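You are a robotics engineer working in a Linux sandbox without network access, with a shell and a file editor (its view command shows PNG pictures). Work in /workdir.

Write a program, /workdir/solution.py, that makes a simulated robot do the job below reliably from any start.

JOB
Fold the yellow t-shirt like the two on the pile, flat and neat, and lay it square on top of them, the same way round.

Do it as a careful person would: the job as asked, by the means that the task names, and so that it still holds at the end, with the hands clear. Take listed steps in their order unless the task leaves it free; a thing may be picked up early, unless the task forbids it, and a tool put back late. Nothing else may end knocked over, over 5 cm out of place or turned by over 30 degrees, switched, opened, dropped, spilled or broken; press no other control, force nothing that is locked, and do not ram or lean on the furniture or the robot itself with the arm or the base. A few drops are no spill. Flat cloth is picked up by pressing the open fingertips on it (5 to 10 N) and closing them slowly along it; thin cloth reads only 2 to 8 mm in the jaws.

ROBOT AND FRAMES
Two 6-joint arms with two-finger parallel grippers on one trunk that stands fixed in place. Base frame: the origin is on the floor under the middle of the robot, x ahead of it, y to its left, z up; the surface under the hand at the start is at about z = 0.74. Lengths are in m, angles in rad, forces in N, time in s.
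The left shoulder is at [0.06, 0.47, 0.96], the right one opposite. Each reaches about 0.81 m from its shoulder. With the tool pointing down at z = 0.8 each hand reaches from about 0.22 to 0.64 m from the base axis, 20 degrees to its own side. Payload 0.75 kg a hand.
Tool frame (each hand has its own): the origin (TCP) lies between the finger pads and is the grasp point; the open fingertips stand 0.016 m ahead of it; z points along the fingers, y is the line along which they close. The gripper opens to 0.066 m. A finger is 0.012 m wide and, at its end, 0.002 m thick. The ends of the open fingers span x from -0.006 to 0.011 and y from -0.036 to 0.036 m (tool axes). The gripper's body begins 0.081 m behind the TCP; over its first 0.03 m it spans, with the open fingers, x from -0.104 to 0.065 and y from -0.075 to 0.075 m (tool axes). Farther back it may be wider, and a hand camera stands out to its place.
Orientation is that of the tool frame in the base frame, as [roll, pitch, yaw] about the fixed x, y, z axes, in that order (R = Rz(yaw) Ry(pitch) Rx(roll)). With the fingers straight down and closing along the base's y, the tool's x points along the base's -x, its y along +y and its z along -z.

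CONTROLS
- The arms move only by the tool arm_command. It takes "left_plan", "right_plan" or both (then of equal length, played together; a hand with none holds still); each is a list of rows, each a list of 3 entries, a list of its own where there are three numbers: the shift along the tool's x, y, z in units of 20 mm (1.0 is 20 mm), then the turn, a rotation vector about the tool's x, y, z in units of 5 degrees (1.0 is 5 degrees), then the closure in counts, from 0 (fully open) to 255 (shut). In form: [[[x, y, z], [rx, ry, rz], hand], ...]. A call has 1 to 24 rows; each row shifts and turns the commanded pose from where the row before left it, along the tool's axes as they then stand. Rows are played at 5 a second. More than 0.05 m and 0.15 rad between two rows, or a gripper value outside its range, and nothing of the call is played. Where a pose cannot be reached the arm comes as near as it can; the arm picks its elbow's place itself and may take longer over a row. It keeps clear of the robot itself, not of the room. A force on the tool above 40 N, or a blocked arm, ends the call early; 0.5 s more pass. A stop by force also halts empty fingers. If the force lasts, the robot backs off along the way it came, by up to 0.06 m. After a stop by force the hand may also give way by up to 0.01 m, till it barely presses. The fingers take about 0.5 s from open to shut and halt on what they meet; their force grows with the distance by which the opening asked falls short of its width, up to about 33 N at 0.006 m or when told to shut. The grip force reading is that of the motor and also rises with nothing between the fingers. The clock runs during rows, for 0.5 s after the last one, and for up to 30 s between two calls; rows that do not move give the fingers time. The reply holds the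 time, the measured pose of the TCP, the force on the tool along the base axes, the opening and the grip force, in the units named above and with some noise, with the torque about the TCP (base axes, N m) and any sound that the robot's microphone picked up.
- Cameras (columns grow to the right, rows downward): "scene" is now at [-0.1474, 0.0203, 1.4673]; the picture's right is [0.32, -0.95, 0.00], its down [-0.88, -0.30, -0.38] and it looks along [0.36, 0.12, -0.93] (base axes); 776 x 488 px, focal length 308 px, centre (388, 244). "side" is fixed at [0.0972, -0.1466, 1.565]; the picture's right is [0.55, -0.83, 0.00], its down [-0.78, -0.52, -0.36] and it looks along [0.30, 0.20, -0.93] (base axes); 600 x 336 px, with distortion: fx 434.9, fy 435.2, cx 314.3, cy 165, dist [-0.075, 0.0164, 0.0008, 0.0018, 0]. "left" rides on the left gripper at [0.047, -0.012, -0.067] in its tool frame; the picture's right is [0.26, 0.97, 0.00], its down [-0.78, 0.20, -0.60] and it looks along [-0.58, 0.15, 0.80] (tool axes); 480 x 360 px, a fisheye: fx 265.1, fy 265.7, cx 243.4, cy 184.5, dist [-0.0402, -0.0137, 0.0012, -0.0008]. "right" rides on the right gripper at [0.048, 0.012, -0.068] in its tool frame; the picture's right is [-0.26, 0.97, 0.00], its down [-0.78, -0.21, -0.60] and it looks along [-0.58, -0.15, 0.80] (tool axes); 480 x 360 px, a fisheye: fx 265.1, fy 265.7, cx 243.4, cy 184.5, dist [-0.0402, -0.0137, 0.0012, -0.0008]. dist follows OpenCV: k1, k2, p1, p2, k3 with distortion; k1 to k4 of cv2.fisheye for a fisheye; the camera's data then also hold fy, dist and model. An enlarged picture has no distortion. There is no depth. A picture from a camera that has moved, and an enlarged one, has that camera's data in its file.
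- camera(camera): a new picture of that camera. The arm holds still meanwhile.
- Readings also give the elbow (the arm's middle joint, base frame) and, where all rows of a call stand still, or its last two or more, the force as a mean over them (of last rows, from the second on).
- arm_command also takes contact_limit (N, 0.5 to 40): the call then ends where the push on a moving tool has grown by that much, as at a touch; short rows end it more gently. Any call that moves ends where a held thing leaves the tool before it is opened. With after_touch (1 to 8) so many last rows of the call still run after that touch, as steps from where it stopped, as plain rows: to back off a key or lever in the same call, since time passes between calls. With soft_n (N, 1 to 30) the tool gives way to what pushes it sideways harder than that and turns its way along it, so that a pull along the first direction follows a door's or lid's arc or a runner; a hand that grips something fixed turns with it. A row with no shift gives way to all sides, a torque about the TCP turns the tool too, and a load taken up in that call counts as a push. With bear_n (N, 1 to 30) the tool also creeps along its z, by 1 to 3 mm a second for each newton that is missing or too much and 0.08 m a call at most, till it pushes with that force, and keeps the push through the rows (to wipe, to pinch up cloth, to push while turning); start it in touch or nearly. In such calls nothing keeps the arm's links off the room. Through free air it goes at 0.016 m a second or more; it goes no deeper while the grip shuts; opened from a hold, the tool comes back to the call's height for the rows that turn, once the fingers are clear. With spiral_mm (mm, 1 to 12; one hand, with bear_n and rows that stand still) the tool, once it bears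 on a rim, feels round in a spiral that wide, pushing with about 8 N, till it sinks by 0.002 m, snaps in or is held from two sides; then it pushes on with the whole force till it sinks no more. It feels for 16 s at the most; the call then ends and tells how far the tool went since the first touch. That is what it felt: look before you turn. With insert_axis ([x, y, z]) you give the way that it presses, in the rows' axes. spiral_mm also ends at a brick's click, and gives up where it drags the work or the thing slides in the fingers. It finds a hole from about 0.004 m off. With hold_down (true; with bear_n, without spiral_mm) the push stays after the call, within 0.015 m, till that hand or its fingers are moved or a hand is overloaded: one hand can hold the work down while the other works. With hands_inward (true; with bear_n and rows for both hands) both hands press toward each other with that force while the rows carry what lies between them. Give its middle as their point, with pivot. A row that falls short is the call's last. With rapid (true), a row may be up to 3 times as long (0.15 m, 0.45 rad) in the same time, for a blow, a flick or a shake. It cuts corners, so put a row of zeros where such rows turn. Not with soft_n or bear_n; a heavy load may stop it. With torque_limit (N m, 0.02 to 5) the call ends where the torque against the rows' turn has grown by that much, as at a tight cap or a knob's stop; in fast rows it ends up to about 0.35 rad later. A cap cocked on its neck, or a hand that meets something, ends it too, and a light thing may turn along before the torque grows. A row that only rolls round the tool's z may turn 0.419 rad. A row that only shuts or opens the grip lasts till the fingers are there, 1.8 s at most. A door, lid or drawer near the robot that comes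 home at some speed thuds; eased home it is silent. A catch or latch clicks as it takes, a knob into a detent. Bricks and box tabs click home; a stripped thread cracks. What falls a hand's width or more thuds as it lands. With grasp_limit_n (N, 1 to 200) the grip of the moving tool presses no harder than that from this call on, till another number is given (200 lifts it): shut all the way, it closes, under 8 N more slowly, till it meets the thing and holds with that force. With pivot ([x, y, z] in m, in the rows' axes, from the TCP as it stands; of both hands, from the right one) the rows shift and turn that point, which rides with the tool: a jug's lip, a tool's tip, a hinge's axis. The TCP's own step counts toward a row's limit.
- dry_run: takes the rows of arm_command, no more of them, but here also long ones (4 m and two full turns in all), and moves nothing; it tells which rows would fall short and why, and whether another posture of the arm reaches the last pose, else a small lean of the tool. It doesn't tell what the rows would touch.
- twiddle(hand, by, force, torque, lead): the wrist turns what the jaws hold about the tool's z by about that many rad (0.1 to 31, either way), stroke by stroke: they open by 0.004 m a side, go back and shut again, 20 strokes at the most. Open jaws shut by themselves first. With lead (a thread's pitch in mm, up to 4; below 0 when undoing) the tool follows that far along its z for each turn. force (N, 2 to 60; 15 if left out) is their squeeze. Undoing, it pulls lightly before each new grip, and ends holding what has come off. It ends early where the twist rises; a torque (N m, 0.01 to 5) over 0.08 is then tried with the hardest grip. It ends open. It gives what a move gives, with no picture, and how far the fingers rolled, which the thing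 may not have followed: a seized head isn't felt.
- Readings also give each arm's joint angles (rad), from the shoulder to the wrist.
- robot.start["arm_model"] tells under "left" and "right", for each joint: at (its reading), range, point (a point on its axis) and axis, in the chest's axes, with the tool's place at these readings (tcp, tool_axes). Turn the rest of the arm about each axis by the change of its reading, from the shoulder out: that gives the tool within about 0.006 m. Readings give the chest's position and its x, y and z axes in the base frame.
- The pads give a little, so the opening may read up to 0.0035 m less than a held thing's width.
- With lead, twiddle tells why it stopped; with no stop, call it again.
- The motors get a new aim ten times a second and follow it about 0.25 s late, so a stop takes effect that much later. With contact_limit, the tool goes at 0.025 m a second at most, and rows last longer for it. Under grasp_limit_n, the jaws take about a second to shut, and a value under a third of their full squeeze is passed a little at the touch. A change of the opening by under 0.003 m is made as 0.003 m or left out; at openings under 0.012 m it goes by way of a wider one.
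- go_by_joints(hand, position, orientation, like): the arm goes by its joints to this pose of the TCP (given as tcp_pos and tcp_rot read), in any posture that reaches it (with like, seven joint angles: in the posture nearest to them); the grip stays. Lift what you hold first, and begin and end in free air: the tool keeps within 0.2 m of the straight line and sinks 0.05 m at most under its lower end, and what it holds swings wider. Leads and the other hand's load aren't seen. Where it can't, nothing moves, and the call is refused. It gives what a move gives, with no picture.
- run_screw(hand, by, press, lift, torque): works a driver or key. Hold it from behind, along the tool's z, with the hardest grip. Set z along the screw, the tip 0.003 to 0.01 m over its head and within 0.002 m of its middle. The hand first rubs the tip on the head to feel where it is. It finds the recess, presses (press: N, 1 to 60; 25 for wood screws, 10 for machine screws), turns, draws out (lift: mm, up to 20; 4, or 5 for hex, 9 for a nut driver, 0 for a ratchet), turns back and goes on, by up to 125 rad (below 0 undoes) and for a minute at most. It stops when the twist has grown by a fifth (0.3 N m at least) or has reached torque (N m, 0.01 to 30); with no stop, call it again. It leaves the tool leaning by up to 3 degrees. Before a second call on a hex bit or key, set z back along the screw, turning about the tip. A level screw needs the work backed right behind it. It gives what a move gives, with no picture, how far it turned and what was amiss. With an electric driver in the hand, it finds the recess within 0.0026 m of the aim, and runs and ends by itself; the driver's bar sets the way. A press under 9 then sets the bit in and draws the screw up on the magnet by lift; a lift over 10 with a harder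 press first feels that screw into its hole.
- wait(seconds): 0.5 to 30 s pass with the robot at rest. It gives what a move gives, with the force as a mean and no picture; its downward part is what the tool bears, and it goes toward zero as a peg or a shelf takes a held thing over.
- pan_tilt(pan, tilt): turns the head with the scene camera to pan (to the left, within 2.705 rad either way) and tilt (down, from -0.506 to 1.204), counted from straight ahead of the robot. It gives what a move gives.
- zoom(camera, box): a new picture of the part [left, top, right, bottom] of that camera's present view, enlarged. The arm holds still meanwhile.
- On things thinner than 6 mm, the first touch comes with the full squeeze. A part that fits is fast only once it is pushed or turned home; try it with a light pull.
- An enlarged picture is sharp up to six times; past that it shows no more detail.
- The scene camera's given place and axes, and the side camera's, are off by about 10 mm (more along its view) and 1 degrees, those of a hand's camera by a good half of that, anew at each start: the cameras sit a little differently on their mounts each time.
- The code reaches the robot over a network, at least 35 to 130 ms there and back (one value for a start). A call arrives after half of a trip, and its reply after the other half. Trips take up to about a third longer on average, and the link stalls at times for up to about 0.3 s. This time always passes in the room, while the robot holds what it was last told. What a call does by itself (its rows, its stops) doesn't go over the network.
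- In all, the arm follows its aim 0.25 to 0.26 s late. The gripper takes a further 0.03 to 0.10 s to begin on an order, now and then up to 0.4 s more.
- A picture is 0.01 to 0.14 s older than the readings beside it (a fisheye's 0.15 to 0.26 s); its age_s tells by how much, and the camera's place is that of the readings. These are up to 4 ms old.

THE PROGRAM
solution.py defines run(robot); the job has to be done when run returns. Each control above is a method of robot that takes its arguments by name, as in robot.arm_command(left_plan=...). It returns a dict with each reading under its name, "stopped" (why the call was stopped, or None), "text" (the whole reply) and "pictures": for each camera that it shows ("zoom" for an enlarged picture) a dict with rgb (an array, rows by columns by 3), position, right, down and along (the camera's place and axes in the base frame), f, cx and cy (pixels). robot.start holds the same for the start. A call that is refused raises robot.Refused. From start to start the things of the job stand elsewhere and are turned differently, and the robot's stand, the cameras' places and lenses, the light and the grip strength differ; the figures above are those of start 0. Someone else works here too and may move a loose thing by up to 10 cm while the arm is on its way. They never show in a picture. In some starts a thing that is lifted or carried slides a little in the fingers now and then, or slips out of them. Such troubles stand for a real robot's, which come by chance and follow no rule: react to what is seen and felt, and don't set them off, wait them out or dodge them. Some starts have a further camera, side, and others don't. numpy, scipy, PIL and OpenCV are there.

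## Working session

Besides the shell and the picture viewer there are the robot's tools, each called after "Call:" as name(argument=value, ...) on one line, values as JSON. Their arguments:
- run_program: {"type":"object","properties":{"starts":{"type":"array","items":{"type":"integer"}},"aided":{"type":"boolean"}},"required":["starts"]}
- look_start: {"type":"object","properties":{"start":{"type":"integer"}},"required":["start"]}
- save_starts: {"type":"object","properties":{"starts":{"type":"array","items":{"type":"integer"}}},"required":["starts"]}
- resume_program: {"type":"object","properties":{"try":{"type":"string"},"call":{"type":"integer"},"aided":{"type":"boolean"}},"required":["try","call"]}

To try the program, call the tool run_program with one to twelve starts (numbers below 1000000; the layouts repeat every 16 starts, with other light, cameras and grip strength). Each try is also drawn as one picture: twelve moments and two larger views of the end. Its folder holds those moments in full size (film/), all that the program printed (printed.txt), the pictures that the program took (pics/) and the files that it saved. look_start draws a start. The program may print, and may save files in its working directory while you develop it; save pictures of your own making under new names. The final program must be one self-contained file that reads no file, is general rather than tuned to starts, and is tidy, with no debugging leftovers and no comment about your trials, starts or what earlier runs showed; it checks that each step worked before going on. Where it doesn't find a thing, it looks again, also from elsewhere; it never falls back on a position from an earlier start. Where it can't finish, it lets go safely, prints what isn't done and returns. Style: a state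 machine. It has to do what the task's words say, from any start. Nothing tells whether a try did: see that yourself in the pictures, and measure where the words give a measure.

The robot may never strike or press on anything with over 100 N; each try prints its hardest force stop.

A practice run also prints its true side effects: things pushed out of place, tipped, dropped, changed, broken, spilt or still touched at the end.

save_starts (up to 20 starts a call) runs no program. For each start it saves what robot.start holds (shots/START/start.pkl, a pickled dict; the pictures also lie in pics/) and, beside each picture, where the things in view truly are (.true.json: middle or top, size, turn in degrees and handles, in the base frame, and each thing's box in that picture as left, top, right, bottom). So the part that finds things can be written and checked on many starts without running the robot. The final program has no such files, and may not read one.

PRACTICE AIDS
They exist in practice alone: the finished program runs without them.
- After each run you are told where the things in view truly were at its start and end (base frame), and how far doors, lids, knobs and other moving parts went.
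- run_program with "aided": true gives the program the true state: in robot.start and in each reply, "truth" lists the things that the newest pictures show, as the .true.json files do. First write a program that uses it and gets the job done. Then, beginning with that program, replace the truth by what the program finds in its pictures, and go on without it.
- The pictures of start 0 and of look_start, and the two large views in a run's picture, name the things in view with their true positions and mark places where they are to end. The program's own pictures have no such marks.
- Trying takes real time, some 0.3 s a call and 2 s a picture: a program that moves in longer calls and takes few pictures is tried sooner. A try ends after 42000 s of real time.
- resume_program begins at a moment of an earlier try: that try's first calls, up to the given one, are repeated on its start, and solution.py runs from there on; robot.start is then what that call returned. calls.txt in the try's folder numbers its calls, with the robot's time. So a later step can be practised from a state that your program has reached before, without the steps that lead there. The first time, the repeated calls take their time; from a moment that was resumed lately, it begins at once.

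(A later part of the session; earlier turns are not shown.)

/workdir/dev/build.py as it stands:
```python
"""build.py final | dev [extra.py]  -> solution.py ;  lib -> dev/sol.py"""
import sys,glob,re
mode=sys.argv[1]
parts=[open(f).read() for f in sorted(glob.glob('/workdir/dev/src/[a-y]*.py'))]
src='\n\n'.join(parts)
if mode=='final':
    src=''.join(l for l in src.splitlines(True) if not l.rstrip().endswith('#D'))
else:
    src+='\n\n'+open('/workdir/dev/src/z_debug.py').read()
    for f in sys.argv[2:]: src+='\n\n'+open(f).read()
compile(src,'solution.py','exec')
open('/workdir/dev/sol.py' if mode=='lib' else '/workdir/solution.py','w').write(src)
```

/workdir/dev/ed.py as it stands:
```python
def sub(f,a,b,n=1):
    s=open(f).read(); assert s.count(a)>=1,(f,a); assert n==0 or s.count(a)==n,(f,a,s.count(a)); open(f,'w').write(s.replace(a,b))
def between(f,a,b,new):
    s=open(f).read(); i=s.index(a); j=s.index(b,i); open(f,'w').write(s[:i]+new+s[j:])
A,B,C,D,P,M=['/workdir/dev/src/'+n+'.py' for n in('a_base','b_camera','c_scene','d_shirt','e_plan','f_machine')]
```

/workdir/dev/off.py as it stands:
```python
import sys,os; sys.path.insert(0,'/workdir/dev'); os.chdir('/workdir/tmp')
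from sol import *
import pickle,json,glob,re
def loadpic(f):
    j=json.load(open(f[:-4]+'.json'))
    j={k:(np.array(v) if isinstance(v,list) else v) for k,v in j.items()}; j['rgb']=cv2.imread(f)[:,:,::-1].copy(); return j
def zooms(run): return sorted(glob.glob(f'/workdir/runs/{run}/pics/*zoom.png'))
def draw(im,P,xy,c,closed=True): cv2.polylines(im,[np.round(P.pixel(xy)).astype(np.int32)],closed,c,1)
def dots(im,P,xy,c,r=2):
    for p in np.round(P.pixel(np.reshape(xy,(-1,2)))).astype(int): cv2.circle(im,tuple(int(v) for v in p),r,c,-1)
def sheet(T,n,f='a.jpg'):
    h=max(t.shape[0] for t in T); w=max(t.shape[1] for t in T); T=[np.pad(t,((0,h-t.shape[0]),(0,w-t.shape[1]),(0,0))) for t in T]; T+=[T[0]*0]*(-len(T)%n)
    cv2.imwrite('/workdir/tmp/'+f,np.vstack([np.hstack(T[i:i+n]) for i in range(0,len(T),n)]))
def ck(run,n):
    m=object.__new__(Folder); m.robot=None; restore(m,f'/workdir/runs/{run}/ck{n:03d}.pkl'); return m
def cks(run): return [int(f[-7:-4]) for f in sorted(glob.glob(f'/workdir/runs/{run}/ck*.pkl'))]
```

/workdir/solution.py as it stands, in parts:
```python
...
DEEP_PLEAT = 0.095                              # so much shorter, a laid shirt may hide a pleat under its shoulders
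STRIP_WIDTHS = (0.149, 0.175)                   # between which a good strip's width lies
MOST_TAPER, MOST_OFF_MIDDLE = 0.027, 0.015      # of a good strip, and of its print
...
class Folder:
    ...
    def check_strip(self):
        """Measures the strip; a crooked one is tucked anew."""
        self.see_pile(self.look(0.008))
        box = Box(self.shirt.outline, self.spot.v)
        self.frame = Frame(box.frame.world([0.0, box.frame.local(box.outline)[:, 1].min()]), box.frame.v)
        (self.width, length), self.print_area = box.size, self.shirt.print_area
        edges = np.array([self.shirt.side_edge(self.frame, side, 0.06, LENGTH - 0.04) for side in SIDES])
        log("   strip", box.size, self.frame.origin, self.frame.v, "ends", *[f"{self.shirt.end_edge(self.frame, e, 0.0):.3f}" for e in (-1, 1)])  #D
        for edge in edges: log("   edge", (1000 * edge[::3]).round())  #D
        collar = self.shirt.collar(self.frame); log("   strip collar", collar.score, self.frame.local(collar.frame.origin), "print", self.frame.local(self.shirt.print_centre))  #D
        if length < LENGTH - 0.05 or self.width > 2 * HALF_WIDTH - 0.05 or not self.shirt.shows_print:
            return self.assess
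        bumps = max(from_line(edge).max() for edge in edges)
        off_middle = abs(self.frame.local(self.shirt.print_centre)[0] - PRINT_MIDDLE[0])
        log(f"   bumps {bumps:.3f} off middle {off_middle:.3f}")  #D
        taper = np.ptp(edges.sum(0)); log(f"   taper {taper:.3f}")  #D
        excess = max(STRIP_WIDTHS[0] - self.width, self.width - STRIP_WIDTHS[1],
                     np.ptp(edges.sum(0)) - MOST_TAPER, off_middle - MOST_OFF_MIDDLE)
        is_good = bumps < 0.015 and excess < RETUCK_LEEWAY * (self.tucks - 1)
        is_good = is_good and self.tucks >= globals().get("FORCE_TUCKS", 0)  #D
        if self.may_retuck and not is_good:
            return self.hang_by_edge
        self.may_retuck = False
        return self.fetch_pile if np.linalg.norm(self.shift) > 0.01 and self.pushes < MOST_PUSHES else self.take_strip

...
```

```bash
cd /workdir/dev; cat src/e_plan.py
```

```text
# ---------------------------------------------------------------- planning

# The hands' way as (v, height) when they lay the shirt open: its body goes down away from the robot,
# then they draw back, which turns the collar out from under it.
LAY_OPEN = [(-0.3, 0.31), (-0.23, 0.25), (0.05, 0.125), (0.03, 0.085), (-0.035, 0.02)]
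# Their way as (u, height) when they hold a crease: out to the other crease, and back over what is laid.
TUCK = [(0.06, 0.33), (0.055, 0.295), (-0.094, 0.157), (-0.064, 0.117), (0.01, 0.05), (0.038, 0.032), (0.055, 0.02)]
TUCK_TURN = 4                                   # the first waypoint after the other crease has formed
TUCK_EXTRA = np.array([0.014, 0.002])           # how much more cloth lies between the creases at the collar and the hem
RETUCK_EXTRA = np.array([0.008, -0.002])        # the same where the shirt has been unfolded from a strip
OUTSTRETCHED = np.array([0.018, 0.008])         # how much more an outstretched arm at the collar lays between them
# Their way as (u, height) when they hold a strip's edge and lay its other side open.
UNFOLD = [(-0.2, 0.34), (-0.22, 0.3), (0.04, 0.045)]
# Their way as (v, height) over the pile's middle when they hold the strip by its fold.
STACK = [(-0.117, 0.223), (-0.117, 0.188), (-0.115, 0.163), (-0.091, 0.14), (0.035, 0.05), (0.06, 0.028)]
STACK_TOUCH = 2                                 # the first waypoint at which the shirt touches the pile
STACK_ASIDE = 0.002                             # how far toward the nearer hand this way runs
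RIDGE = 0.065                                   # the v of the ridge that these grips leave
# One hand's way as (v, height) over the pile's middle when it draws the folded shirt onto it.
DRAW = [(-0.14, 0.1), (-0.06, 0.13), (-0.01, 0.125), (0.045, 0.065), (0.066, 0.03)]
DRAW_ASIDE = 0.009                              # how far to that hand's own side this way runs
BESIDE_PILE = 0.255                             # how far from the pile's middle the folded shirt lies before that
CREASE_SPAN, CREASE_MIDDLE = 0.325, 0.208       # distance and middle (v) of the two grips on a crease
CREASE_SLACK, FOLD_SLACK = 0.5, 0.3
PILE_ROOM = 0.04                                # that a grip needs beside the pile

# The fingers come down width apart along across, with their middle lead beyond the point meet on
# which they shut. The hand may turn by slack from that; roll lowers the finger on the across side.
# Where they then hold less than least, they try again one step farther into the cloth.
Grip = namedtuple("Grip", "meet across width lead slack roll step least pitch", defaults=(ANY_CLOTH, 0.3))
Posture = namedtuple("Posture", "cost place rot")


def edge_grip(edge, out, depth):
    """One finger stays on the cloth while the other sweeps the edge up against it."""
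    width = depth + 0.018
    return Grip(edge - out * depth, out, width, width / 2, 0.9, 0.1, -0.005 * out)


def end_grip(end, out, depth):
    """The fingers come down on both sides of something that sticks out, leaning away from the folds behind it."""
    return Grip(end - out * depth, left_of(out), 0.03 + depth, 0.006, 0.9, 0.0, -0.007 * out, pitch=0.55)


def crease_grip(middle, across, inward, slack):
    """Both fingers come down on the cloth and gather a ridge of its front and back."""
    return Grip(middle, across, 0.042, 0.006, slack, 0.0, 0.002 * inward, TWO_LAYERS)


def loose_grip(middle, along, inward):
    """Both fingers come down on the cloth and gather it, whichever way suits the hand."""
    return Grip(middle, along, 0.042, 0.0, 1.3, 0.0, 0.003 * inward, TWO_LAYERS)


def fold_grip(middle, along, inward, slack):
    """Both fingers come down on the strip and gather a ridge across it, with the side that is tucked under."""
    return Grip(middle, along, 0.058, 0.006, slack, 0.0, 0.004 * inward, FOUR_LAYERS)


def packet_grip(fold, out):
    """One finger comes down on the folded shirt and the other beside its fold."""
    return Grip(fold - 0.028 * out, out, 0.056, 0.004, 0.1, 0.0, -0.003 * out, TWO_LAYERS, 0.35)


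def postures_for(hand, grip, pile):
    """The postures in which a hand can make a grip, best first."""
    turn, flip, pitch = (a.ravel() for a in np.meshgrid(
        np.linspace(-grip.slack, grip.slack, 9), [-1, 1], np.arange(0.1, STEEPEST_PITCH + 0.01, 0.1)))
    across = angle_of(grip.across) + turn
    yaw = across + flip * np.pi / 2
    rot = Rotation.from_euler("ZYX", np.column_stack([yaw, np.pi - pitch, -flip * grip.roll]))
    place = grip.meet + grip.lead * heading(across).T
    tip = np.column_stack([place, np.full(len(place), TABLE_Z + grip.width / 2 * np.sin(grip.roll))])
    margin = np.minimum(reach_margin(hand, tip, rot), reach_margin(hand, at(grip.meet, 0.0), rot))
    fingers = [[0, side * grip.width / 2, z] for side in SIDES for z in (0, -0.02)]
    hull = tip[:, None] + np.vstack([HAND_HULL, fingers]) @ rot.as_matrix().transpose(0, 2, 1)
    in_pile = np.minimum(depth_in(pile.corners(0.018), hull), TABLE_Z + PILE_HEIGHT + 0.012 - hull[..., 2])
    away = np.abs(wrap(yaw - azimuth(hand, grip.meet)))
    cost = (turn / grip.slack) ** 2 + 2 * (pitch - grip.pitch) ** 2 + 0.3 * away + 40 * np.maximum(0.02 - margin, 0)
    cost += 150 * np.maximum(in_pile.max(1), 0)
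    clear = (in_pile.max(1) < 0.004) & (depth_in(pile.corners(), grip.meet) < -PILE_ROOM) & (depth_in_deck(hull) < 0)
    clear &= hull[:, :len(HAND_HULL), 2].min(1) > TABLE_Z + 0.008
    usable = np.flatnonzero((margin > 0.002) & clear & (away < 1.6))
    return [Posture(cost[i], place[i], rot[int(i)]) for i in usable[np.argsort(cost[usable])]]


def cost_of(postures):
    return sum(posture.cost for posture in postures)


def choose_postures(grips, pile):
    """The best postures for a grip by each hand that keep the arms apart; none where there are none."""
    options = [postures_for(hand, grip, pile) for hand, grip in grips.items()]
    for room, choice in itertools.product((0.064, 0.055), sorted(itertools.product(*options), key=cost_of)):
        poses = {hand: (at(posture.place, 0.0), posture.rot) for hand, posture in zip(grips, choice)}
        if len(poses) == 1 or hands_gap(*poses.values()) > 0.012 and forearms_gap(poses) > room:
            return dict(zip(grips, choice))
    return {}


def sliding_shift(choices, outline, table, pile):
    """How to slide a shirt so that the hands can make one of these choices of grips; None where that does not help."""
    options = []
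    for way, turn, grips in itertools.product((0.05, 0.08, 0.11, 0.15), np.radians(np.arange(0, 360, 30)), choices):
        shift = way * heading(turn)
        astray = max(-depth_in(table, outline + shift).min(), depth_in(pile.corners(0.02), outline + shift).max(), 0)
        tried = [[postures_for(hand, grip._replace(meet=grip.meet + share * shift), pile)[:1]
                  for hand, grip in grips.items()] for share in (0.6, 1.0)]
        if astray < 0.06 and all(tried[0] + tried[1]):
            options.append((cost_of(best for best, in tried[0]) + 5 * way + 40 * astray, shift, grips))
    for _, shift, grips in sorted(options, key=lambda option: option[0])[:12]:
        if choose_postures({hand: grip._replace(meet=grip.meet + shift) for hand, grip in grips.items()}, pile):
            return shift
    return None


def sides_for(along):
    """For each hand, the side of a frame with this direction that lies toward it."""
    return dict(zip(HANDS, SIDES if along[0] > 0 else SIDES[::-1]))


class Spots:
    """Ways in which a frame could lie on the table, to be rated together."""

    def __init__(self, table, pile, origins, turns):
        self.table, self.pile, self.origin = table, pile, np.atleast_2d(origins)
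        self.v = heading(np.atleast_1d(turns)).T
        self.sides = sides_for(self.v.mean(0))
        self.pile_shift = np.zeros(2)
        self.cost = 0.06 * np.abs(wrap(np.atleast_1d(turns), np.pi))

    @classmethod
    def everywhere(cls, table, pile, direction):
        turns = direction + np.radians(np.arange(-50, 51, 5))
        x, y, turn = (a.ravel() for a in np.meshgrid(np.arange(0.2, 0.75, 0.01), np.arange(-0.3, 0.4, 0.01), turns))
        return cls(table, pile, np.column_stack([x, y]), turn)

    def world(self, u, v):
        return self.origin + u * self.v[:, ::-1] * [-1, 1] + v * self.v

    def want(self, margin, enough, weight=1.0):
        """A margin costs a little under enough, and much under zero."""
        self.cost += weight * (np.maximum(enough - margin, 0) + 10 * np.maximum(-margin, 0))

    def on_table(self, u, v, inside=0.0, weight=1.0):
        self.want(depth_in(self.table, self.world(u, v)) - inside, 0.02, weight)

    def off_pile(self, points):
        corners = self.pile.corners(0.015)
        corners = cv2.convexHull(np.float32(np.vstack([corners, corners + self.pile_shift])))[:, 0]
        self.want(-np.max([depth_in(corners, self.world(u, v)) for u, v in points], 0), 0.02, 2.0)

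    def before_deck(self, u, v, room):
        self.want(self.world(u, v)[:, 0] - DECK_X - room, 0.02)

    def in_reach(self, hands, points, weight=1.0):
        """One of the hands is to reach all the points, each given as (u, v, height)."""
        margins = [[best_margin(hand, self.world(u, v), height) for u, v, height in points] for hand in hands]
        self.want(np.min(margins, 1).max(0) - 0.005, 0.04, weight)

    def pinch_margin(self, hand, u, v, turns, slack):
        """The reach to spare for a pinch in which the fingers point within slack of one of these turns from v."""
        way = self.world(u, v) - SHOULDER[hand][:2]
        margins = []
        for turn, pitch in itertools.product(turns, (0.5, STEEPEST_PITCH)):
            yaw = angle_of(self.v.T) + turn
            yaw += np.clip(wrap(angle_of(way.T) - yaw), -slack, slack)
            wrist = way + WRIST[2] * np.sin(pitch) * heading(yaw).T
            height = TABLE_Z - WRIST[2] * np.cos(pitch) - SHOULDER[hand][2]
            margins.append(wrist_range(height) - np.linalg.norm(wrist, axis=1))
        return np.max(margins, 0) - 0.005

    def best(self):
        index = self.cost.argmin()
        return Frame(self.origin[index], self.v[index])


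def laying_margin(frame):
    """The reach that the hands have to spare when they lay the shirt on a pile with this frame."""
    return min(best_margin(hand, frame.world([side * 0.06, v]), PILE_HEIGHT + height) - 0.004
               for hand, side in sides_for(frame.v).items() for v, height in STACK)


def both_reach(pile):
    return laying_margin(pile.frame) > -0.03


def fetching_shift(table, pile):
    """The shortest slide, about along its cross axis, that brings the pile well within the reach of both hands.

    It is zero where the pile stands within their reach, and where no slide leaves room to fold the shirt beside it.
    """
    if laying_margin(pile.frame) > 0.004:
        return np.zeros(2)
    slides = sorted(itertools.product(np.arange(-0.3, 0.3, 0.005), (0.0, -0.25, 0.25)),
                    key=lambda slide: abs(slide[0]) + 0.1 * abs(slide[1]))
    for enough, (way, slant) in itertools.product((0.03, 0.01, 0.0, -0.01, -0.02), slides):
        shift = way * heading(angle_of(pile.frame.u) + slant)
        on_table = depth_in(table, pile.corners() + shift).min() > -0.02
        if on_table and laying_margin(Frame(pile.frame.origin + shift, pile.frame.v)) > enough:
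            return shift if has_room(table, pile, shift) else np.zeros(2)
    return np.zeros(2)


def strip_spot(table, pile, side, collar_hand, hem_hand, pile_shift):
    """Where the shirt is to lie with its sides tucked under, its collar away from the robot."""
    spots = Spots.everywhere(table, pile, np.pi)
    spots.pile_shift = pile_shift
    for edge in SIDES:
        spots.on_table(edge * (CREASE + 0.02), 0.0, 0.005)
        spots.on_table(edge * CREASE, LENGTH, -0.01)
        spots.off_pile([(edge * (CREASE + 0.04), v) for v in np.linspace(0.0, LENGTH, 8)])
        spots.before_deck(edge * CREASE, LENGTH, 0.065)
    spots.off_pile([(u, LENGTH) for u in (-0.05, 0.0, 0.05)] + [(side * 0.06, LENGTH + 0.02)])
    for hand, end in ((collar_hand, -1), (hem_hand, 1)):
        v = CREASE_MIDDLE + end * (CREASE_SPAN / 2 + 0.015)
        spots.in_reach([hand], [(side * u, v, height) for u, height in TUCK])
    for hand, edge in spots.sides.items():
        spots.want(spots.pinch_margin(hand, edge * 0.06, HALF_LENGTH, [-edge * np.pi / 2], FOLD_SLACK), 0.03)
        spots.off_pile([(edge * (CREASE + 0.06), HALF_LENGTH)])
    return spots.best(), spots.cost.min()


def has_room(table, pile, pile_shift):
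    """Whether the hands reach enough of the table beside the pile and its way to fold the shirt there."""
    return any(strip_spot(table, pile, side, *hands, pile_shift)[1] < 0.5
               for side in SIDES for hands in (HANDS, HANDS[::-1]))


def packet_spot(table, pile, strip):
    """Where both hands are to lay the folded shirt for one to take it to the pile, turned about as the strip is."""
    spots = Spots.everywhere(table, pile, np.pi)
    spots.cost += 0.1 * np.abs(wrap(angle_of(spots.v.T) - angle_of(strip.v)))
    for hand, side in spots.sides.items():
        for v in (-0.11, 0.11):
            spots.on_table(side * 0.09, v)
        spots.off_pile([(side * u, v) for u in (0.04, 0.15) for v in (-0.1, 0.0, 0.12)])
        spots.before_deck(side * 0.09, 0.1, 0.06)
        spots.in_reach([hand], [(side * 0.06, v, height) for v, height in STACK])
    return spots.best()


def way_round(pile, packet):
    """Frames from that of the folded shirt, round the pile, to where its fold faces the pile's collar."""
    way, shares = packet.origin - pile.frame.origin, np.linspace(0, 1, 9)
    bearings = angle_of(way) + shares * wrap(angle_of(-pile.frame.v) - angle_of(way))
    turns = angle_of(packet.v) + shares * wrap(angle_of(pile.frame.v) - angle_of(packet.v))
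    distances = np.interp(shares, (0, 1), (np.linalg.norm(way), BESIDE_PILE))
    return [Frame(pile.frame.origin + distance * heading(bearing), heading(turn))
            for distance, bearing, turn in zip(distances, bearings, turns)]


def unfolding_spot(table, pile, side, collar_hand, hem_hand):
    """Where a strip is to lie when it is laid down from one edge, so that its other side lies open."""
    spots = Spots.everywhere(table, pile, np.pi)
    for u, v in ((CREASE, 0.0), (CREASE, LENGTH - 0.02), (-HALF_WIDTH, 0.04), (-HALF_WIDTH, LENGTH - 0.02)):
        spots.on_table(side * u, v)
    spots.off_pile([(-side * SLEEVE_END[0], SLEEVE_END[1])]
                   + [(side * u, v) for u in (CREASE + 0.03, -HALF_WIDTH) for v in np.linspace(0.0, LENGTH, 8)])
    spots.before_deck(-side * CREASE, LENGTH, 0.115)
    for hand, end in ((collar_hand, -1), (hem_hand, 1)):
        v = CREASE_MIDDLE + end * CREASE_SPAN / 2
        spots.in_reach([hand], [(side * u, v, height) for u, height in UNFOLD], 0.5)
        spots.want(spots.pinch_margin(hand, -side * CREASE, v, [np.pi], CREASE_SLACK) - 0.01, 0.05, 0.7)
    return spots.best(), spots.cost.min()


def hem_spot(table, pile):
    """Where the shirt is to lie, its collar away from the robot, when it is laid down from its hem."""
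    spots = Spots.everywhere(table, pile, np.pi)
    for hand, side in spots.sides.items():
        spots.on_table(side * SHOULDER_END[0], SHOULDER_END[1], 0.01)
        spots.on_table(side * HALF_WIDTH, LENGTH, 0.015)
        spots.off_pile([(side * SLEEVE_END[0], SLEEVE_END[1])]
                       + [(side * u, v) for u in (0.05, HALF_WIDTH) for v in np.linspace(0.05, LENGTH, 7)])
        spots.before_deck(side * CREASE, 0.0, 0.06)
        spots.before_deck(side * HALF_WIDTH, LENGTH, 0.07)
        spots.in_reach([hand], [(side * HEM_GRIP, 0.0, 0.39), (side * HEM_GRIP, LENGTH - 0.025, 0.015)])
    return spots.best()


def opening_spot(table, pile, span):
    """Where two hands, span apart, are to end when they lay the shirt away from the robot.

    From there they are to reach one of its creases, the hand on the pile's side at the hem.
    """
    spots = Spots.everywhere(table, pile, 0.0)
    pile_side = np.sign(pile.frame.origin[1])
    spots.cost += np.abs(spots.origin - [0.53, -0.1 * pile_side]) @ [0.3, 0.1]
    for hand, side in spots.sides.items():
        spots.on_table(side * span / 2, 0.0, -0.015)
        spots.on_table(side * HALF_WIDTH, -0.24, 0.0, 0.3)
        spots.off_pile([(side * (span / 2 + 0.035), v) for v in (-0.05, 0.0)]
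                       + [(side * u, v) for u in (0.05, HALF_WIDTH) for v in np.linspace(-0.26, 0.03, 6)])
        spots.before_deck(side * HALF_WIDTH, -0.29, 0.02)
        spots.in_reach([hand], [(side * span / 2, 0.0, 0.02), (side * span / 2, -0.31, 0.3)])
    margins = [[spots.pinch_margin(hand, crease * CREASE, -0.17 if side == pile_side else 0.07, [0.0], CREASE_SLACK)
                for hand, side in spots.sides.items()] for crease in SIDES]
    spots.want(np.min(margins, 1).max(0) - 0.01, 0.05, 0.7)
    return spots.best()
```

```bash
cd /workdir/dev; cat > e15.py <<'E'
from ed import *
sub(P, "TUCK_EXTRA = np.array([0.014, 0.002]) ", "TUCK_EXTRA = np.array([0.013, 0.001]) ")
sub(M, "STRIP_WIDTHS = (0.149, 0.175) ", "STRIP_WIDTHS = (0.148, 0.172) ")
sub(M, "is_good = bumps < 0.015 and", "is_good = bumps < 0.013 and")
E
PYTHONPATH=. python3 e15.py; python3 build.py final; cd ..; python3 -m py_compile solution.py; awk 'length>120' solution.py | wc -l; wc -l solution.py; grep -n "#D\|log(\|keep(\|show(\|checkpoint\|forced_way\|globals()\|open(" solution.py | head; python3 -m pyflakes solution.py 2>/dev/null | head; cp solution.py dev/solution_100.py; cp -r dev/src dev/src_100; head -40 solution.py
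```

```text
0
1877 solution.py
476:    return np.log(cv2.GaussianBlur(rgb.astype(np.float32), (0, 0), blur) + 8).transpose(2, 0, 1)
1506:    def lay_open(self):
"""Spread a crumpled t-shirt, fold it like the shirts on the pile and lay it on top of them.

The shirt is hung from two far ends till it falls open, and laid face up. Both hands then take it
along one of its two long creases and lay it down in a zigzag, which tucks both sides and sleeves
under. This strip is lifted by its middle, so that it hangs folded in half, and laid on the pile.
A pile that not both hands can reach is slid nearer first, and back at the end; where there is no
room for that, the shirt is folded in half on the table, and one hand slides it round and draws it
onto the pile. Each step starts from a new picture, and each result is measured before the next one.
"""
import contextlib
import functools
import itertools
from collections import namedtuple

import cv2
import numpy as np
from scipy import ndimage
from scipy.optimize import least_squares
from scipy.spatial import cKDTree
from scipy.spatial.distance import cdist
from scipy.spatial.transform import Rotation
from scipy.stats import siegelslopes

HANDS = ("left", "right")
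UP = np.array([0.0, 0.0, 1.0])
TABLE_Z = 0.74
PILE_HEIGHT, PACKET_HEIGHT = 0.04, 0.032     # of the two shirts on the pile, and of a freshly folded one

# The robot.
SHOULDER = {"left": np.array([0.06, 0.47, 0.96]), "right": np.array([0.06, -0.47, 0.96])}
UPPER_ARM, FOREARM = 0.3058, 0.300
LOWEST_UPPER_ARM = np.radians(9.7)
FINGERTIP = np.array([0.002, 0.0, 0.016])       # from the TCP, tool axes
WRIST = np.array([-0.002, 0.0, -0.2157])        # from the fingertip, tool axes
FULL_OPENING = 0.066
ANY_CLOTH, TWO_LAYERS, FOUR_LAYERS = 0.0006, 0.0025, 0.0052  # the least openings at which shut fingers hold so much
DECK_X, DECK_Z = 0.175, 0.84                    # front edge and top of the robot's own deck
STEEPEST_PITCH = 0.8
FARTHEST_ROLLS = (2.0, 2.85)                    # of the forearm and of the hand
LEAST_WRIST_BEND = 0.17                         # in a straighter wrist these two spin
```

Call:
run_program(starts=[386,387,388,389,390,391,392,393,394,395,396,397], aided=false)

```text
start 386: the program ran to its end; ended at 118 s after 77 calls; force stops 0; side effects: none; picture: runs/100_start386/film.png
truly, at the start (base frame, m): yellow t-shirt middle [0.468, 0.116, 0.763], its own corners (two of the hem, then the upper outer ends) [[0.377, 0.11, 0.742], [0.437, 0.041, 0.755], [0.509, 0.02, 0.752], [0.449, 0.222, 0.741]], the middle of its top edge [0.568, 0.065, 0.755], 24% lying open; folded blue t-shirt middle [0.538, -0.18, 0.77], turned -74.0 degrees; folded red t-shirt middle [0.541, -0.17, 0.75], turned -77.0 degrees
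truly, at the end (base frame, m): yellow t-shirt middle [0.532, -0.186, 0.797], its own corners (two of the hem, then the upper outer ends) [[0.591, -0.138, 0.787], [0.614, -0.2, 0.795], [0.554, -0.143, 0.798], [0.577, -0.183, 0.788]], the middle of its top edge [0.628, -0.161, 0.782], 29% lying open
The shirt lies folded on the pile.

start 387: the program ran to its end; ended at 104 s after 71 calls; force stops 0; side effects: none; picture: runs/100_start387/film.png
truly, at the start (base frame, m): yellow t-shirt middle [0.335, 0.007, 0.763], its own corners (two of the hem, then the upper outer ends) [[0.244, 0.0, 0.742], [0.305, -0.068, 0.755], [0.377, -0.089, 0.752], [0.315, 0.112, 0.741]], the middle of its top edge [0.436, -0.042, 0.755], 24% lying open; folded blue t-shirt middle [0.345, -0.295, 0.77], turned -80.0 degrees; folded red t-shirt middle [0.35, -0.286, 0.75], turned -83.0 degrees
truly, at the end (base frame, m): yellow t-shirt middle [0.334, -0.295, 0.795], its own corners (two of the hem, then the upper outer ends) [[0.41, -0.23, 0.786], [0.406, -0.318, 0.797], [0.367, -0.256, 0.791], [0.371, -0.349, 0.805]], the middle of its top edge [0.43, -0.275, 0.782], 27% lying open; folded blue t-shirt middle [0.345, -0.295, 0.77], turned -80.0 degrees; folded red t-shirt middle [0.35, -0.286, 0.75], turned -83.0 degrees
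The shirt lies folded on the pile.

start 388: the program ran to its end; ended at 103 s after 71 calls; force stops 0; side effects: none; picture: runs/100_start388/film.png
truly, at the start (base frame, m): yellow t-shirt middle [0.391, -0.001, 0.763], its own corners (two of the hem, then the upper outer ends) [[0.3, -0.007, 0.742], [0.36, -0.076, 0.755], [0.432, -0.097, 0.752], [0.372, 0.105, 0.741]], the middle of its top edge [0.491, -0.052, 0.755], 24% lying open; folded blue t-shirt middle [0.399, -0.245, 0.77], turned -92.0 degrees; folded red t-shirt middle [0.404, -0.24, 0.75], turned -95.0 degrees
truly, at the end (base frame, m): yellow t-shirt middle [0.389, -0.237, 0.796], its own corners (two of the hem, then the upper outer ends) [[0.454, -0.196, 0.787], [0.472, -0.263, 0.783], [0.422, -0.178, 0.803], [0.445, -0.242, 0.786]], the middle of its top edge [0.494, -0.24, 0.782], 28% lying open; folded blue t-shirt middle [0.399, -0.245, 0.77], turned -92.0 degrees; folded red t-shirt middle [0.404, -0.24, 0.75], turned -95.0 degrees
The shirt lies folded on the pile.

start 389: the program ran to its end; ended at 211 s after 130 calls; force stops 0; side effects: none; picture: runs/100_start389/film.png
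truly, at the start (base frame, m): yellow t-shirt middle [0.442, 0.005, 0.763], its own corners (two of the hem, then the upper outer ends) [[0.364, -0.043, 0.742], [0.45, -0.075, 0.755], [0.523, -0.06, 0.751], [0.375, 0.089, 0.741]], the middle of its top edge [0.554, 0.009, 0.755], 24% lying open; folded blue t-shirt middle [0.397, -0.277, 0.77], turned -92.0 degrees; folded red t-shirt middle [0.403, -0.272, 0.75], turned -94.0 degrees
truly, at the end (base frame, m): yellow t-shirt middle [0.409, -0.289, 0.795], its own corners (two of the hem, then the upper outer ends) [[0.486, -0.235, 0.785], [0.464, -0.357, 0.791], [0.472, -0.26, 0.799], [0.453, -0.32, 0.794]], the middle of its top edge [0.507, -0.287, 0.78], 29% lying open; folded blue t-shirt middle [0.407, -0.281, 0.77], turned -89.0 degrees; folded red t-shirt middle [0.414, -0.281, 0.75], turned -90.0 degrees
The shirt lies folded on the pile.

start 390: the program ran to its end; ended at 108 s after 73 calls; force stops 0; side effects: none; picture: runs/100_start390/film.png
truly, at the start (base frame, m): yellow t-shirt middle [0.414, 0.078, 0.763], its own corners (two of the hem, then the upper outer ends) [[0.341, 0.023, 0.742], [0.429, -0.002, 0.755], [0.501, 0.02, 0.751], [0.341, 0.156, 0.741]], the middle of its top edge [0.526, 0.091, 0.755], 24% lying open; folded blue t-shirt middle [0.403, -0.187, 0.77], turned -103.0 degrees; folded red t-shirt middle [0.407, -0.183, 0.75], turned -106.0 degrees
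truly, at the end (base frame, m): yellow t-shirt middle [0.395, -0.179, 0.795], its own corners (two of the hem, then the upper outer ends) [[0.496, -0.127, 0.783], [0.456, -0.263, 0.786], [0.431, -0.168, 0.809], [0.448, -0.187, 0.792]], the middle of its top edge [0.483, -0.205, 0.782], 29% lying open; folded blue t-shirt middle [0.403, -0.187, 0.77], turned -103.0 degrees
The shirt lies folded on the pile.

start 391: the program ran to its end; ended at 151 s after 100 calls; force stops 0; side effects: none; picture: runs/100_start391/film.png
truly, at the start (base frame, m): yellow t-shirt middle [0.396, -0.179, 0.763], its own corners (two of the hem, then the upper outer ends) [[0.31, -0.211, 0.742], [0.388, -0.259, 0.755], [0.463, -0.259, 0.752], [0.348, -0.083, 0.741]], the middle of its top edge [0.507, -0.198, 0.755], 24% lying open; folded blue t-shirt middle [0.415, -0.45, 0.77], turned -96.0 degrees; folded red t-shirt middle [0.42, -0.445, 0.75], turned -99.0 degrees
truly, at the end (base frame, m): yellow t-shirt middle [0.419, -0.463, 0.794], its own corners (two of the hem, then the upper outer ends) [[0.467, -0.418, 0.8], [0.466, -0.498, 0.791], [0.471, -0.46, 0.782], [0.454, -0.466, 0.791]], the middle of its top edge [0.525, -0.482, 0.772], 32% lying open; folded blue t-shirt middle [0.422, -0.458, 0.77], turned -91.0 degrees; folded red t-shirt middle [0.427, -0.458, 0.75], turned -93.0 degrees
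The shirt lies folded on the pile.

start 392: the program ran to its end; ended at 184 s after 120 calls; force stops 0; side effects: none; picture: runs/100_start392/film.png
truly, at the start (base frame, m): yellow t-shirt middle [0.36, 0.118, 0.763], its own corners (two of the hem, then the upper outer ends) [[0.277, 0.079, 0.742], [0.359, 0.038, 0.755], [0.434, 0.045, 0.752], [0.302, 0.209, 0.741]], the middle of its top edge [0.472, 0.11, 0.755], 24% lying open; folded blue t-shirt middle [0.418, -0.145, 0.77], turned -108.0 degrees; folded red t-shirt middle [0.422, -0.142, 0.75], turned -111.0 degrees
truly, at the end (base frame, m): yellow t-shirt middle [0.418, -0.142, 0.795], its own corners (two of the hem, then the upper outer ends) [[0.495, -0.131, 0.788], [0.475, -0.213, 0.784], [0.475, -0.124, 0.809], [0.443, -0.177, 0.791]], the middle of its top edge [0.517, -0.18, 0.776], 29% lying open
The shirt lies folded on the pile.

start 393: the program ran to its end; ended at 131 s after 91 calls; force stops 0; side effects: none; picture: runs/100_start393/film.png
truly, at the start (base frame, m): yellow t-shirt middle [0.379, -0.071, 0.763], its own corners (two of the hem, then the upper outer ends) [[0.293, -0.102, 0.742], [0.37, -0.151, 0.755], [0.445, -0.151, 0.752], [0.331, 0.025, 0.741]], the middle of its top edge [0.489, -0.091, 0.755], 24% lying open; folded blue t-shirt middle [0.375, -0.293, 0.77], turned -79.0 degrees; folded red t-shirt middle [0.379, -0.283, 0.75], turned -81.0 degrees
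truly, at the end (base frame, m): yellow t-shirt middle [0.371, -0.303, 0.795], its own corners (two of the hem, then the upper outer ends) [[0.454, -0.26, 0.786], [0.446, -0.352, 0.792], [0.371, -0.263, 0.799], [0.403, -0.322, 0.806]], the middle of its top edge [0.463, -0.301, 0.782], 24% lying open; folded blue t-shirt middle [0.374, -0.293, 0.77], turned -79.0 degrees; folded red t-shirt middle [0.379, -0.283, 0.75], turned -81.0 degrees
open_heap failed: the shirt lies out of reach
The shirt lies folded on the pile.

start 394: the program ran to its end; ended at 400 s after 259 calls; force stops 4, the hardest at 49 N; side effects: none; picture: runs/100_start394/film.png
truly, at the start (base frame, m): yellow t-shirt middle [0.506, -0.108, 0.763], its own corners (two of the hem, then the upper outer ends) [[0.456, -0.032, 0.742], [0.426, -0.118, 0.755], [0.444, -0.191, 0.751], [0.589, -0.039, 0.741]], the middle of its top edge [0.513, -0.22, 0.755], 24% lying open; folded blue t-shirt middle [0.356, -0.332, 0.77], turned -130.0 degrees; folded red t-shirt middle [0.365, -0.331, 0.75], turned -133.0 degrees
truly, at the end (base frame, m): yellow t-shirt middle [0.617, -0.009, 0.754], its own corners (two of the hem, then the upper outer ends) [[0.625, -0.152, 0.747], [0.725, -0.201, 0.754], [0.662, 0.048, 0.741], [0.483, 0.075, 0.742]], the middle of its top edge [0.48, 0.109, 0.742], 39% lying open; folded blue t-shirt middle [0.356, -0.332, 0.77], turned -130.0 degrees; folded red t-shirt middle [0.365, -0.331, 0.75], turned -133.0 degrees
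open_heap failed: the shirt lies out of reach
open_heap failed: the shirt lies out of reach
open_heap failed: the shirt lies out of reach
open_heap failed: the shirt lies out of reach
draw_out failed: the right hand holds no cloth
Not done: the shirt could not be spread flat, so it is not folded.

start 395: the program ran to its end; ended at 128 s after 85 calls; force stops 0; side effects: none; picture: runs/100_start395/film.png
truly, at the start (base frame, m): yellow t-shirt middle [0.419, 0.001, 0.763], its own corners (two of the hem, then the upper outer ends) [[0.33, 0.018, 0.742], [0.371, -0.064, 0.755], [0.435, -0.102, 0.752], [0.428, 0.108, 0.741]], the middle of its top edge [0.504, -0.073, 0.755], 24% lying open; folded blue t-shirt middle [0.34, -0.284, 0.77], turned -104.0 degrees; folded red t-shirt middle [0.344, -0.281, 0.75], turned -106.0 degrees
truly, at the end (base frame, m): yellow t-shirt middle [0.339, -0.278, 0.797], its own corners (two of the hem, then the upper outer ends) [[0.428, -0.269, 0.79], [0.389, -0.309, 0.815], [0.387, -0.257, 0.807], [0.387, -0.281, 0.794]], the middle of its top edge [0.43, -0.293, 0.787], 26% lying open; folded blue t-shirt middle [0.345, -0.279, 0.77], turned -103.0 degrees; folded red t-shirt middle [0.349, -0.281, 0.75], turned -104.0 degrees
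The shirt lies folded on the pile.

start 396: the program ran to its end; ended at 276 s after 168 calls; force stops 0; side effects: none; picture: runs/100_start396/film.png
truly, at the start (base frame, m): yellow t-shirt middle [0.398, 0.01, 0.763], its own corners (two of the hem, then the upper outer ends) [[0.308, 0.024, 0.742], [0.352, -0.056, 0.755], [0.418, -0.093, 0.752], [0.403, 0.117, 0.741]], the middle of its top edge [0.486, -0.061, 0.755], 24% lying open; folded blue t-shirt middle [0.447, -0.284, 0.77], turned -83.0 degrees; folded red t-shirt middle [0.452, -0.275, 0.75], turned -85.0 degrees
truly, at the end (base frame, m): yellow t-shirt middle [0.442, -0.297, 0.795], its own corners (two of the hem, then the upper outer ends) [[0.499, -0.296, 0.796], [0.533, -0.346, 0.784], [0.438, -0.256, 0.803], [0.495, -0.316, 0.795]], the middle of its top edge [0.546, -0.294, 0.782], 27% lying open; folded blue t-shirt middle [0.45, -0.292, 0.77], turned -78.0 degrees; folded red t-shirt middle [0.455, -0.288, 0.75], turned -81.0 degrees
open_heap failed: the right hand holds no cloth
The shirt lies folded on the pile.

start 397: the program ran to its end; ended at 135 s after 93 calls; force stops 0; side effects: none; picture: runs/100_start397/film.png
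truly, at the start (base frame, m): yellow t-shirt middle [0.327, 0.021, 0.763], its own corners (two of the hem, then the upper outer ends) [[0.236, 0.013, 0.742], [0.298, -0.055, 0.755], [0.37, -0.074, 0.752], [0.305, 0.126, 0.741]], the middle of its top edge [0.429, -0.027, 0.755], 24% lying open; folded blue t-shirt middle [0.348, -0.272, 0.77], turned -72.0 degrees; folded red t-shirt middle [0.351, -0.261, 0.75], turned -75.0 degrees
truly, at the end (base frame, m): yellow t-shirt middle [0.337, -0.277, 0.793], its own corners (two of the hem, then the upper outer ends) [[0.399, -0.215, 0.792], [0.425, -0.298, 0.788], [0.369, -0.253, 0.79], [0.381, -0.318, 0.8]], the middle of its top edge [0.428, -0.226, 0.782], 29% lying open; folded blue t-shirt middle [0.348, -0.272, 0.77], turned -72.0 degrees; folded red t-shirt middle [0.351, -0.261, 0.75], turned -75.0 degrees
The shirt lies folded on the pile.
```

```bash
cd /workdir; cd dev; cat meas.py; python3 meas.py 100
```

```text
"""measures the packets of a final-build run from its pictures: python3 meas.py RUN"""
from off import *
T=[]
for d in sorted(glob.glob(f'/workdir/runs/{sys.argv[1]}_*')):
    run=d.split('/')[-1]; Z=zooms(run)
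    if not Z: continue
    pile=None; packet=None
    for a,b in zip(Z,Z[1:]):
        wide=View(loadpic(a))
        if wide.focal>700: continue
        nxt=[f for f in Z if f>a][:2]
        rough=find_pile(wide,[.5,0],.65,.003)
        if rough:
            for f in nxt:
                v=View(loadpic(f)); c=v.place(np.array(v.rgb.shape[1::-1])/2,.03)
                if v.focal>700 and np.linalg.norm(c-rough.frame.origin)<.06:
                    p=find_pile(v,rough.frame.origin,.17,.00125)
                    if p and p.size.prod()>.026: pile=p; packet=None
        elif pile and packet is None:
            h=PILE_HEIGHT+PACKET_HEIGHT/2
            try: S=Shirt(Plan(View(loadpic(b)),pile.frame.origin,.16,.00125,h))
            except NotFound: continue
            if S.area>.02 and np.linalg.norm(S.centre-pile.frame.origin)<.06: packet=Box(true_outline(S.plan,S.outline,PACKET_HEIGHT),pile.frame.v); SS=S
    if packet is None: print(run,'no packet'); continue
    low,high=extent_of(packet.outline,pile.frame)-extent_of(pile.outline,pile.frame)
    out=-depth_in(packet.corners(),packet.outline).min(); f=pile.frame
    col=SS.collar(Frame(f.world([0,-.1]),f.v))
    print(run,'pile',(1000*pile.size).round(),'size',(1000*(high-low)).round(),'low',(1000*low).round(),'high',(1000*high).round(),f'out {out*1000:.0f} turn {np.degrees(wrap(angle_of(packet.frame.v)-angle_of(f.v))):.0f}','print',(1000*packet.frame.local(SS.print_centre)).round(),'collar',(1000*packet.frame.local(col.frame.origin)).round())
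    im=SS.plan.rgb.copy(); draw(im,SS.plan,pile.outline,(0,0,255)); draw(im,SS.plan,packet.outline,(255,0,0)); im=cv2.resize(im,None,fx=1.5,fy=1.5)[:,:,::-1].copy(); cv2.putText(im,run[9:],(3,16),0,.6,(0,0,255),2); T.append(im)
sheet(T,4)
100_start386 pile [170. 184.] size [16.  4.] low [-5.  2.] high [10.  6.] out 7 turn 1 print [ 10. -27.] collar [   2. -103.]
100_start387 pile [170. 186.] size [ 2. 12.] low [-6. -2.] high [-4. 10.] out 8 turn 2 print [ 1. -8.] collar [  -1. -105.]
100_start388 pile [166. 179.] size [ 3. 10.] low [-12.   1.] high [-9. 11.] out 7 turn 5 print [ 13. -21.] collar [   7. -101.]
100_start389 pile [169. 182.] size [6. 4.] low [ 7. -3.] high [13.  0.] out 3 turn -2 print [  2. -19.] collar [ -7. -99.]
100_start390 pile [164. 178.] size [17.  9.] low [-19.   1.] high [-3. 10.] out 6 turn 4 print [  7. -11.] collar [ 26. -99.]
100_start391 pile [171. 186.] size [19.  7.] low [-5.  2.] high [14.  9.] out 6 turn -4 print [ 11. -31.] collar [   4. -104.]
100_start392 pile [172. 186.] size [4. 4.] low [-5. -0.] high [-1.  4.] out 6 turn -0 print [ -4. -28.] collar [   5. -105.]
100_start393 pile [174. 190.] size [-8. -1.] low [17.  2.] high [9. 1.] out 11 turn -7 print [ 19. -14.] collar [   2. -102.]
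100_start394 no packet
100_start395 pile [167. 180.] size [9. 2.] low [-9.  0.] high [-0.  2.] out 5 turn -2 print [  7. -11.] collar [  -3. -100.]
100_start396 pile [173. 187.] size [-12.  10.] low [ 6. -2.] high [-6.  8.] out 8 turn -2 print [ 22. -15.] collar [  16. -104.]
100_start397 pile [169. 184.] size [ 5. 10.] low [-9.  1.] high [-4. 11.] out 10 turn 7 print [-5. -9.] collar [  -9. -105.]
```

View /workdir/dev/tmp/a.jpg

```text
The path /workdir/dev/tmp/a.jpg does not exist. Please provide a valid path.
```

```bash
ls -la /workdir/tmp/a.jpg /workdir/dev/tmp/a.jpg 2>&1; grep -n "def sheet" -A8 /workdir/dev/*.py | head -30
```

```text
ls: cannot access '/workdir/dev/tmp/a.jpg': No such file or directory
-rw-r--r-- 1 agent agent 427232 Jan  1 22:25 /workdir/tmp/a.jpg
/workdir/dev/off.py:11:def sheet(T,n,f='a.jpg'):
/workdir/dev/off.py-12-    h=max(t.shape[0] for t in T); w=max(t.shape[1] for t in T); T=[np.pad(t,((0,h-t.shape[0]),(0,w-t.shape[1]),(0,0))) for t in T]; T+=[T[0]*0]*(-len(T)%n)
/workdir/dev/off.py-13-    cv2.imwrite('/workdir/tmp/'+f,np.vstack([np.hstack(T[i:i+n]) for i in range(0,len(T),n)]))
/workdir/dev/off.py-14-def ck(run,n):
/workdir/dev/off.py-15-    m=object.__new__(Folder); m.robot=None; restore(m,f'/workdir/runs/{run}/ck{n:03d}.pkl'); return m
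/workdir/dev/off.py-16-def cks(run): return [int(f[-7:-4]) for f in sorted(glob.glob(f'/workdir/runs/{run}/ck*.pkl'))]
```

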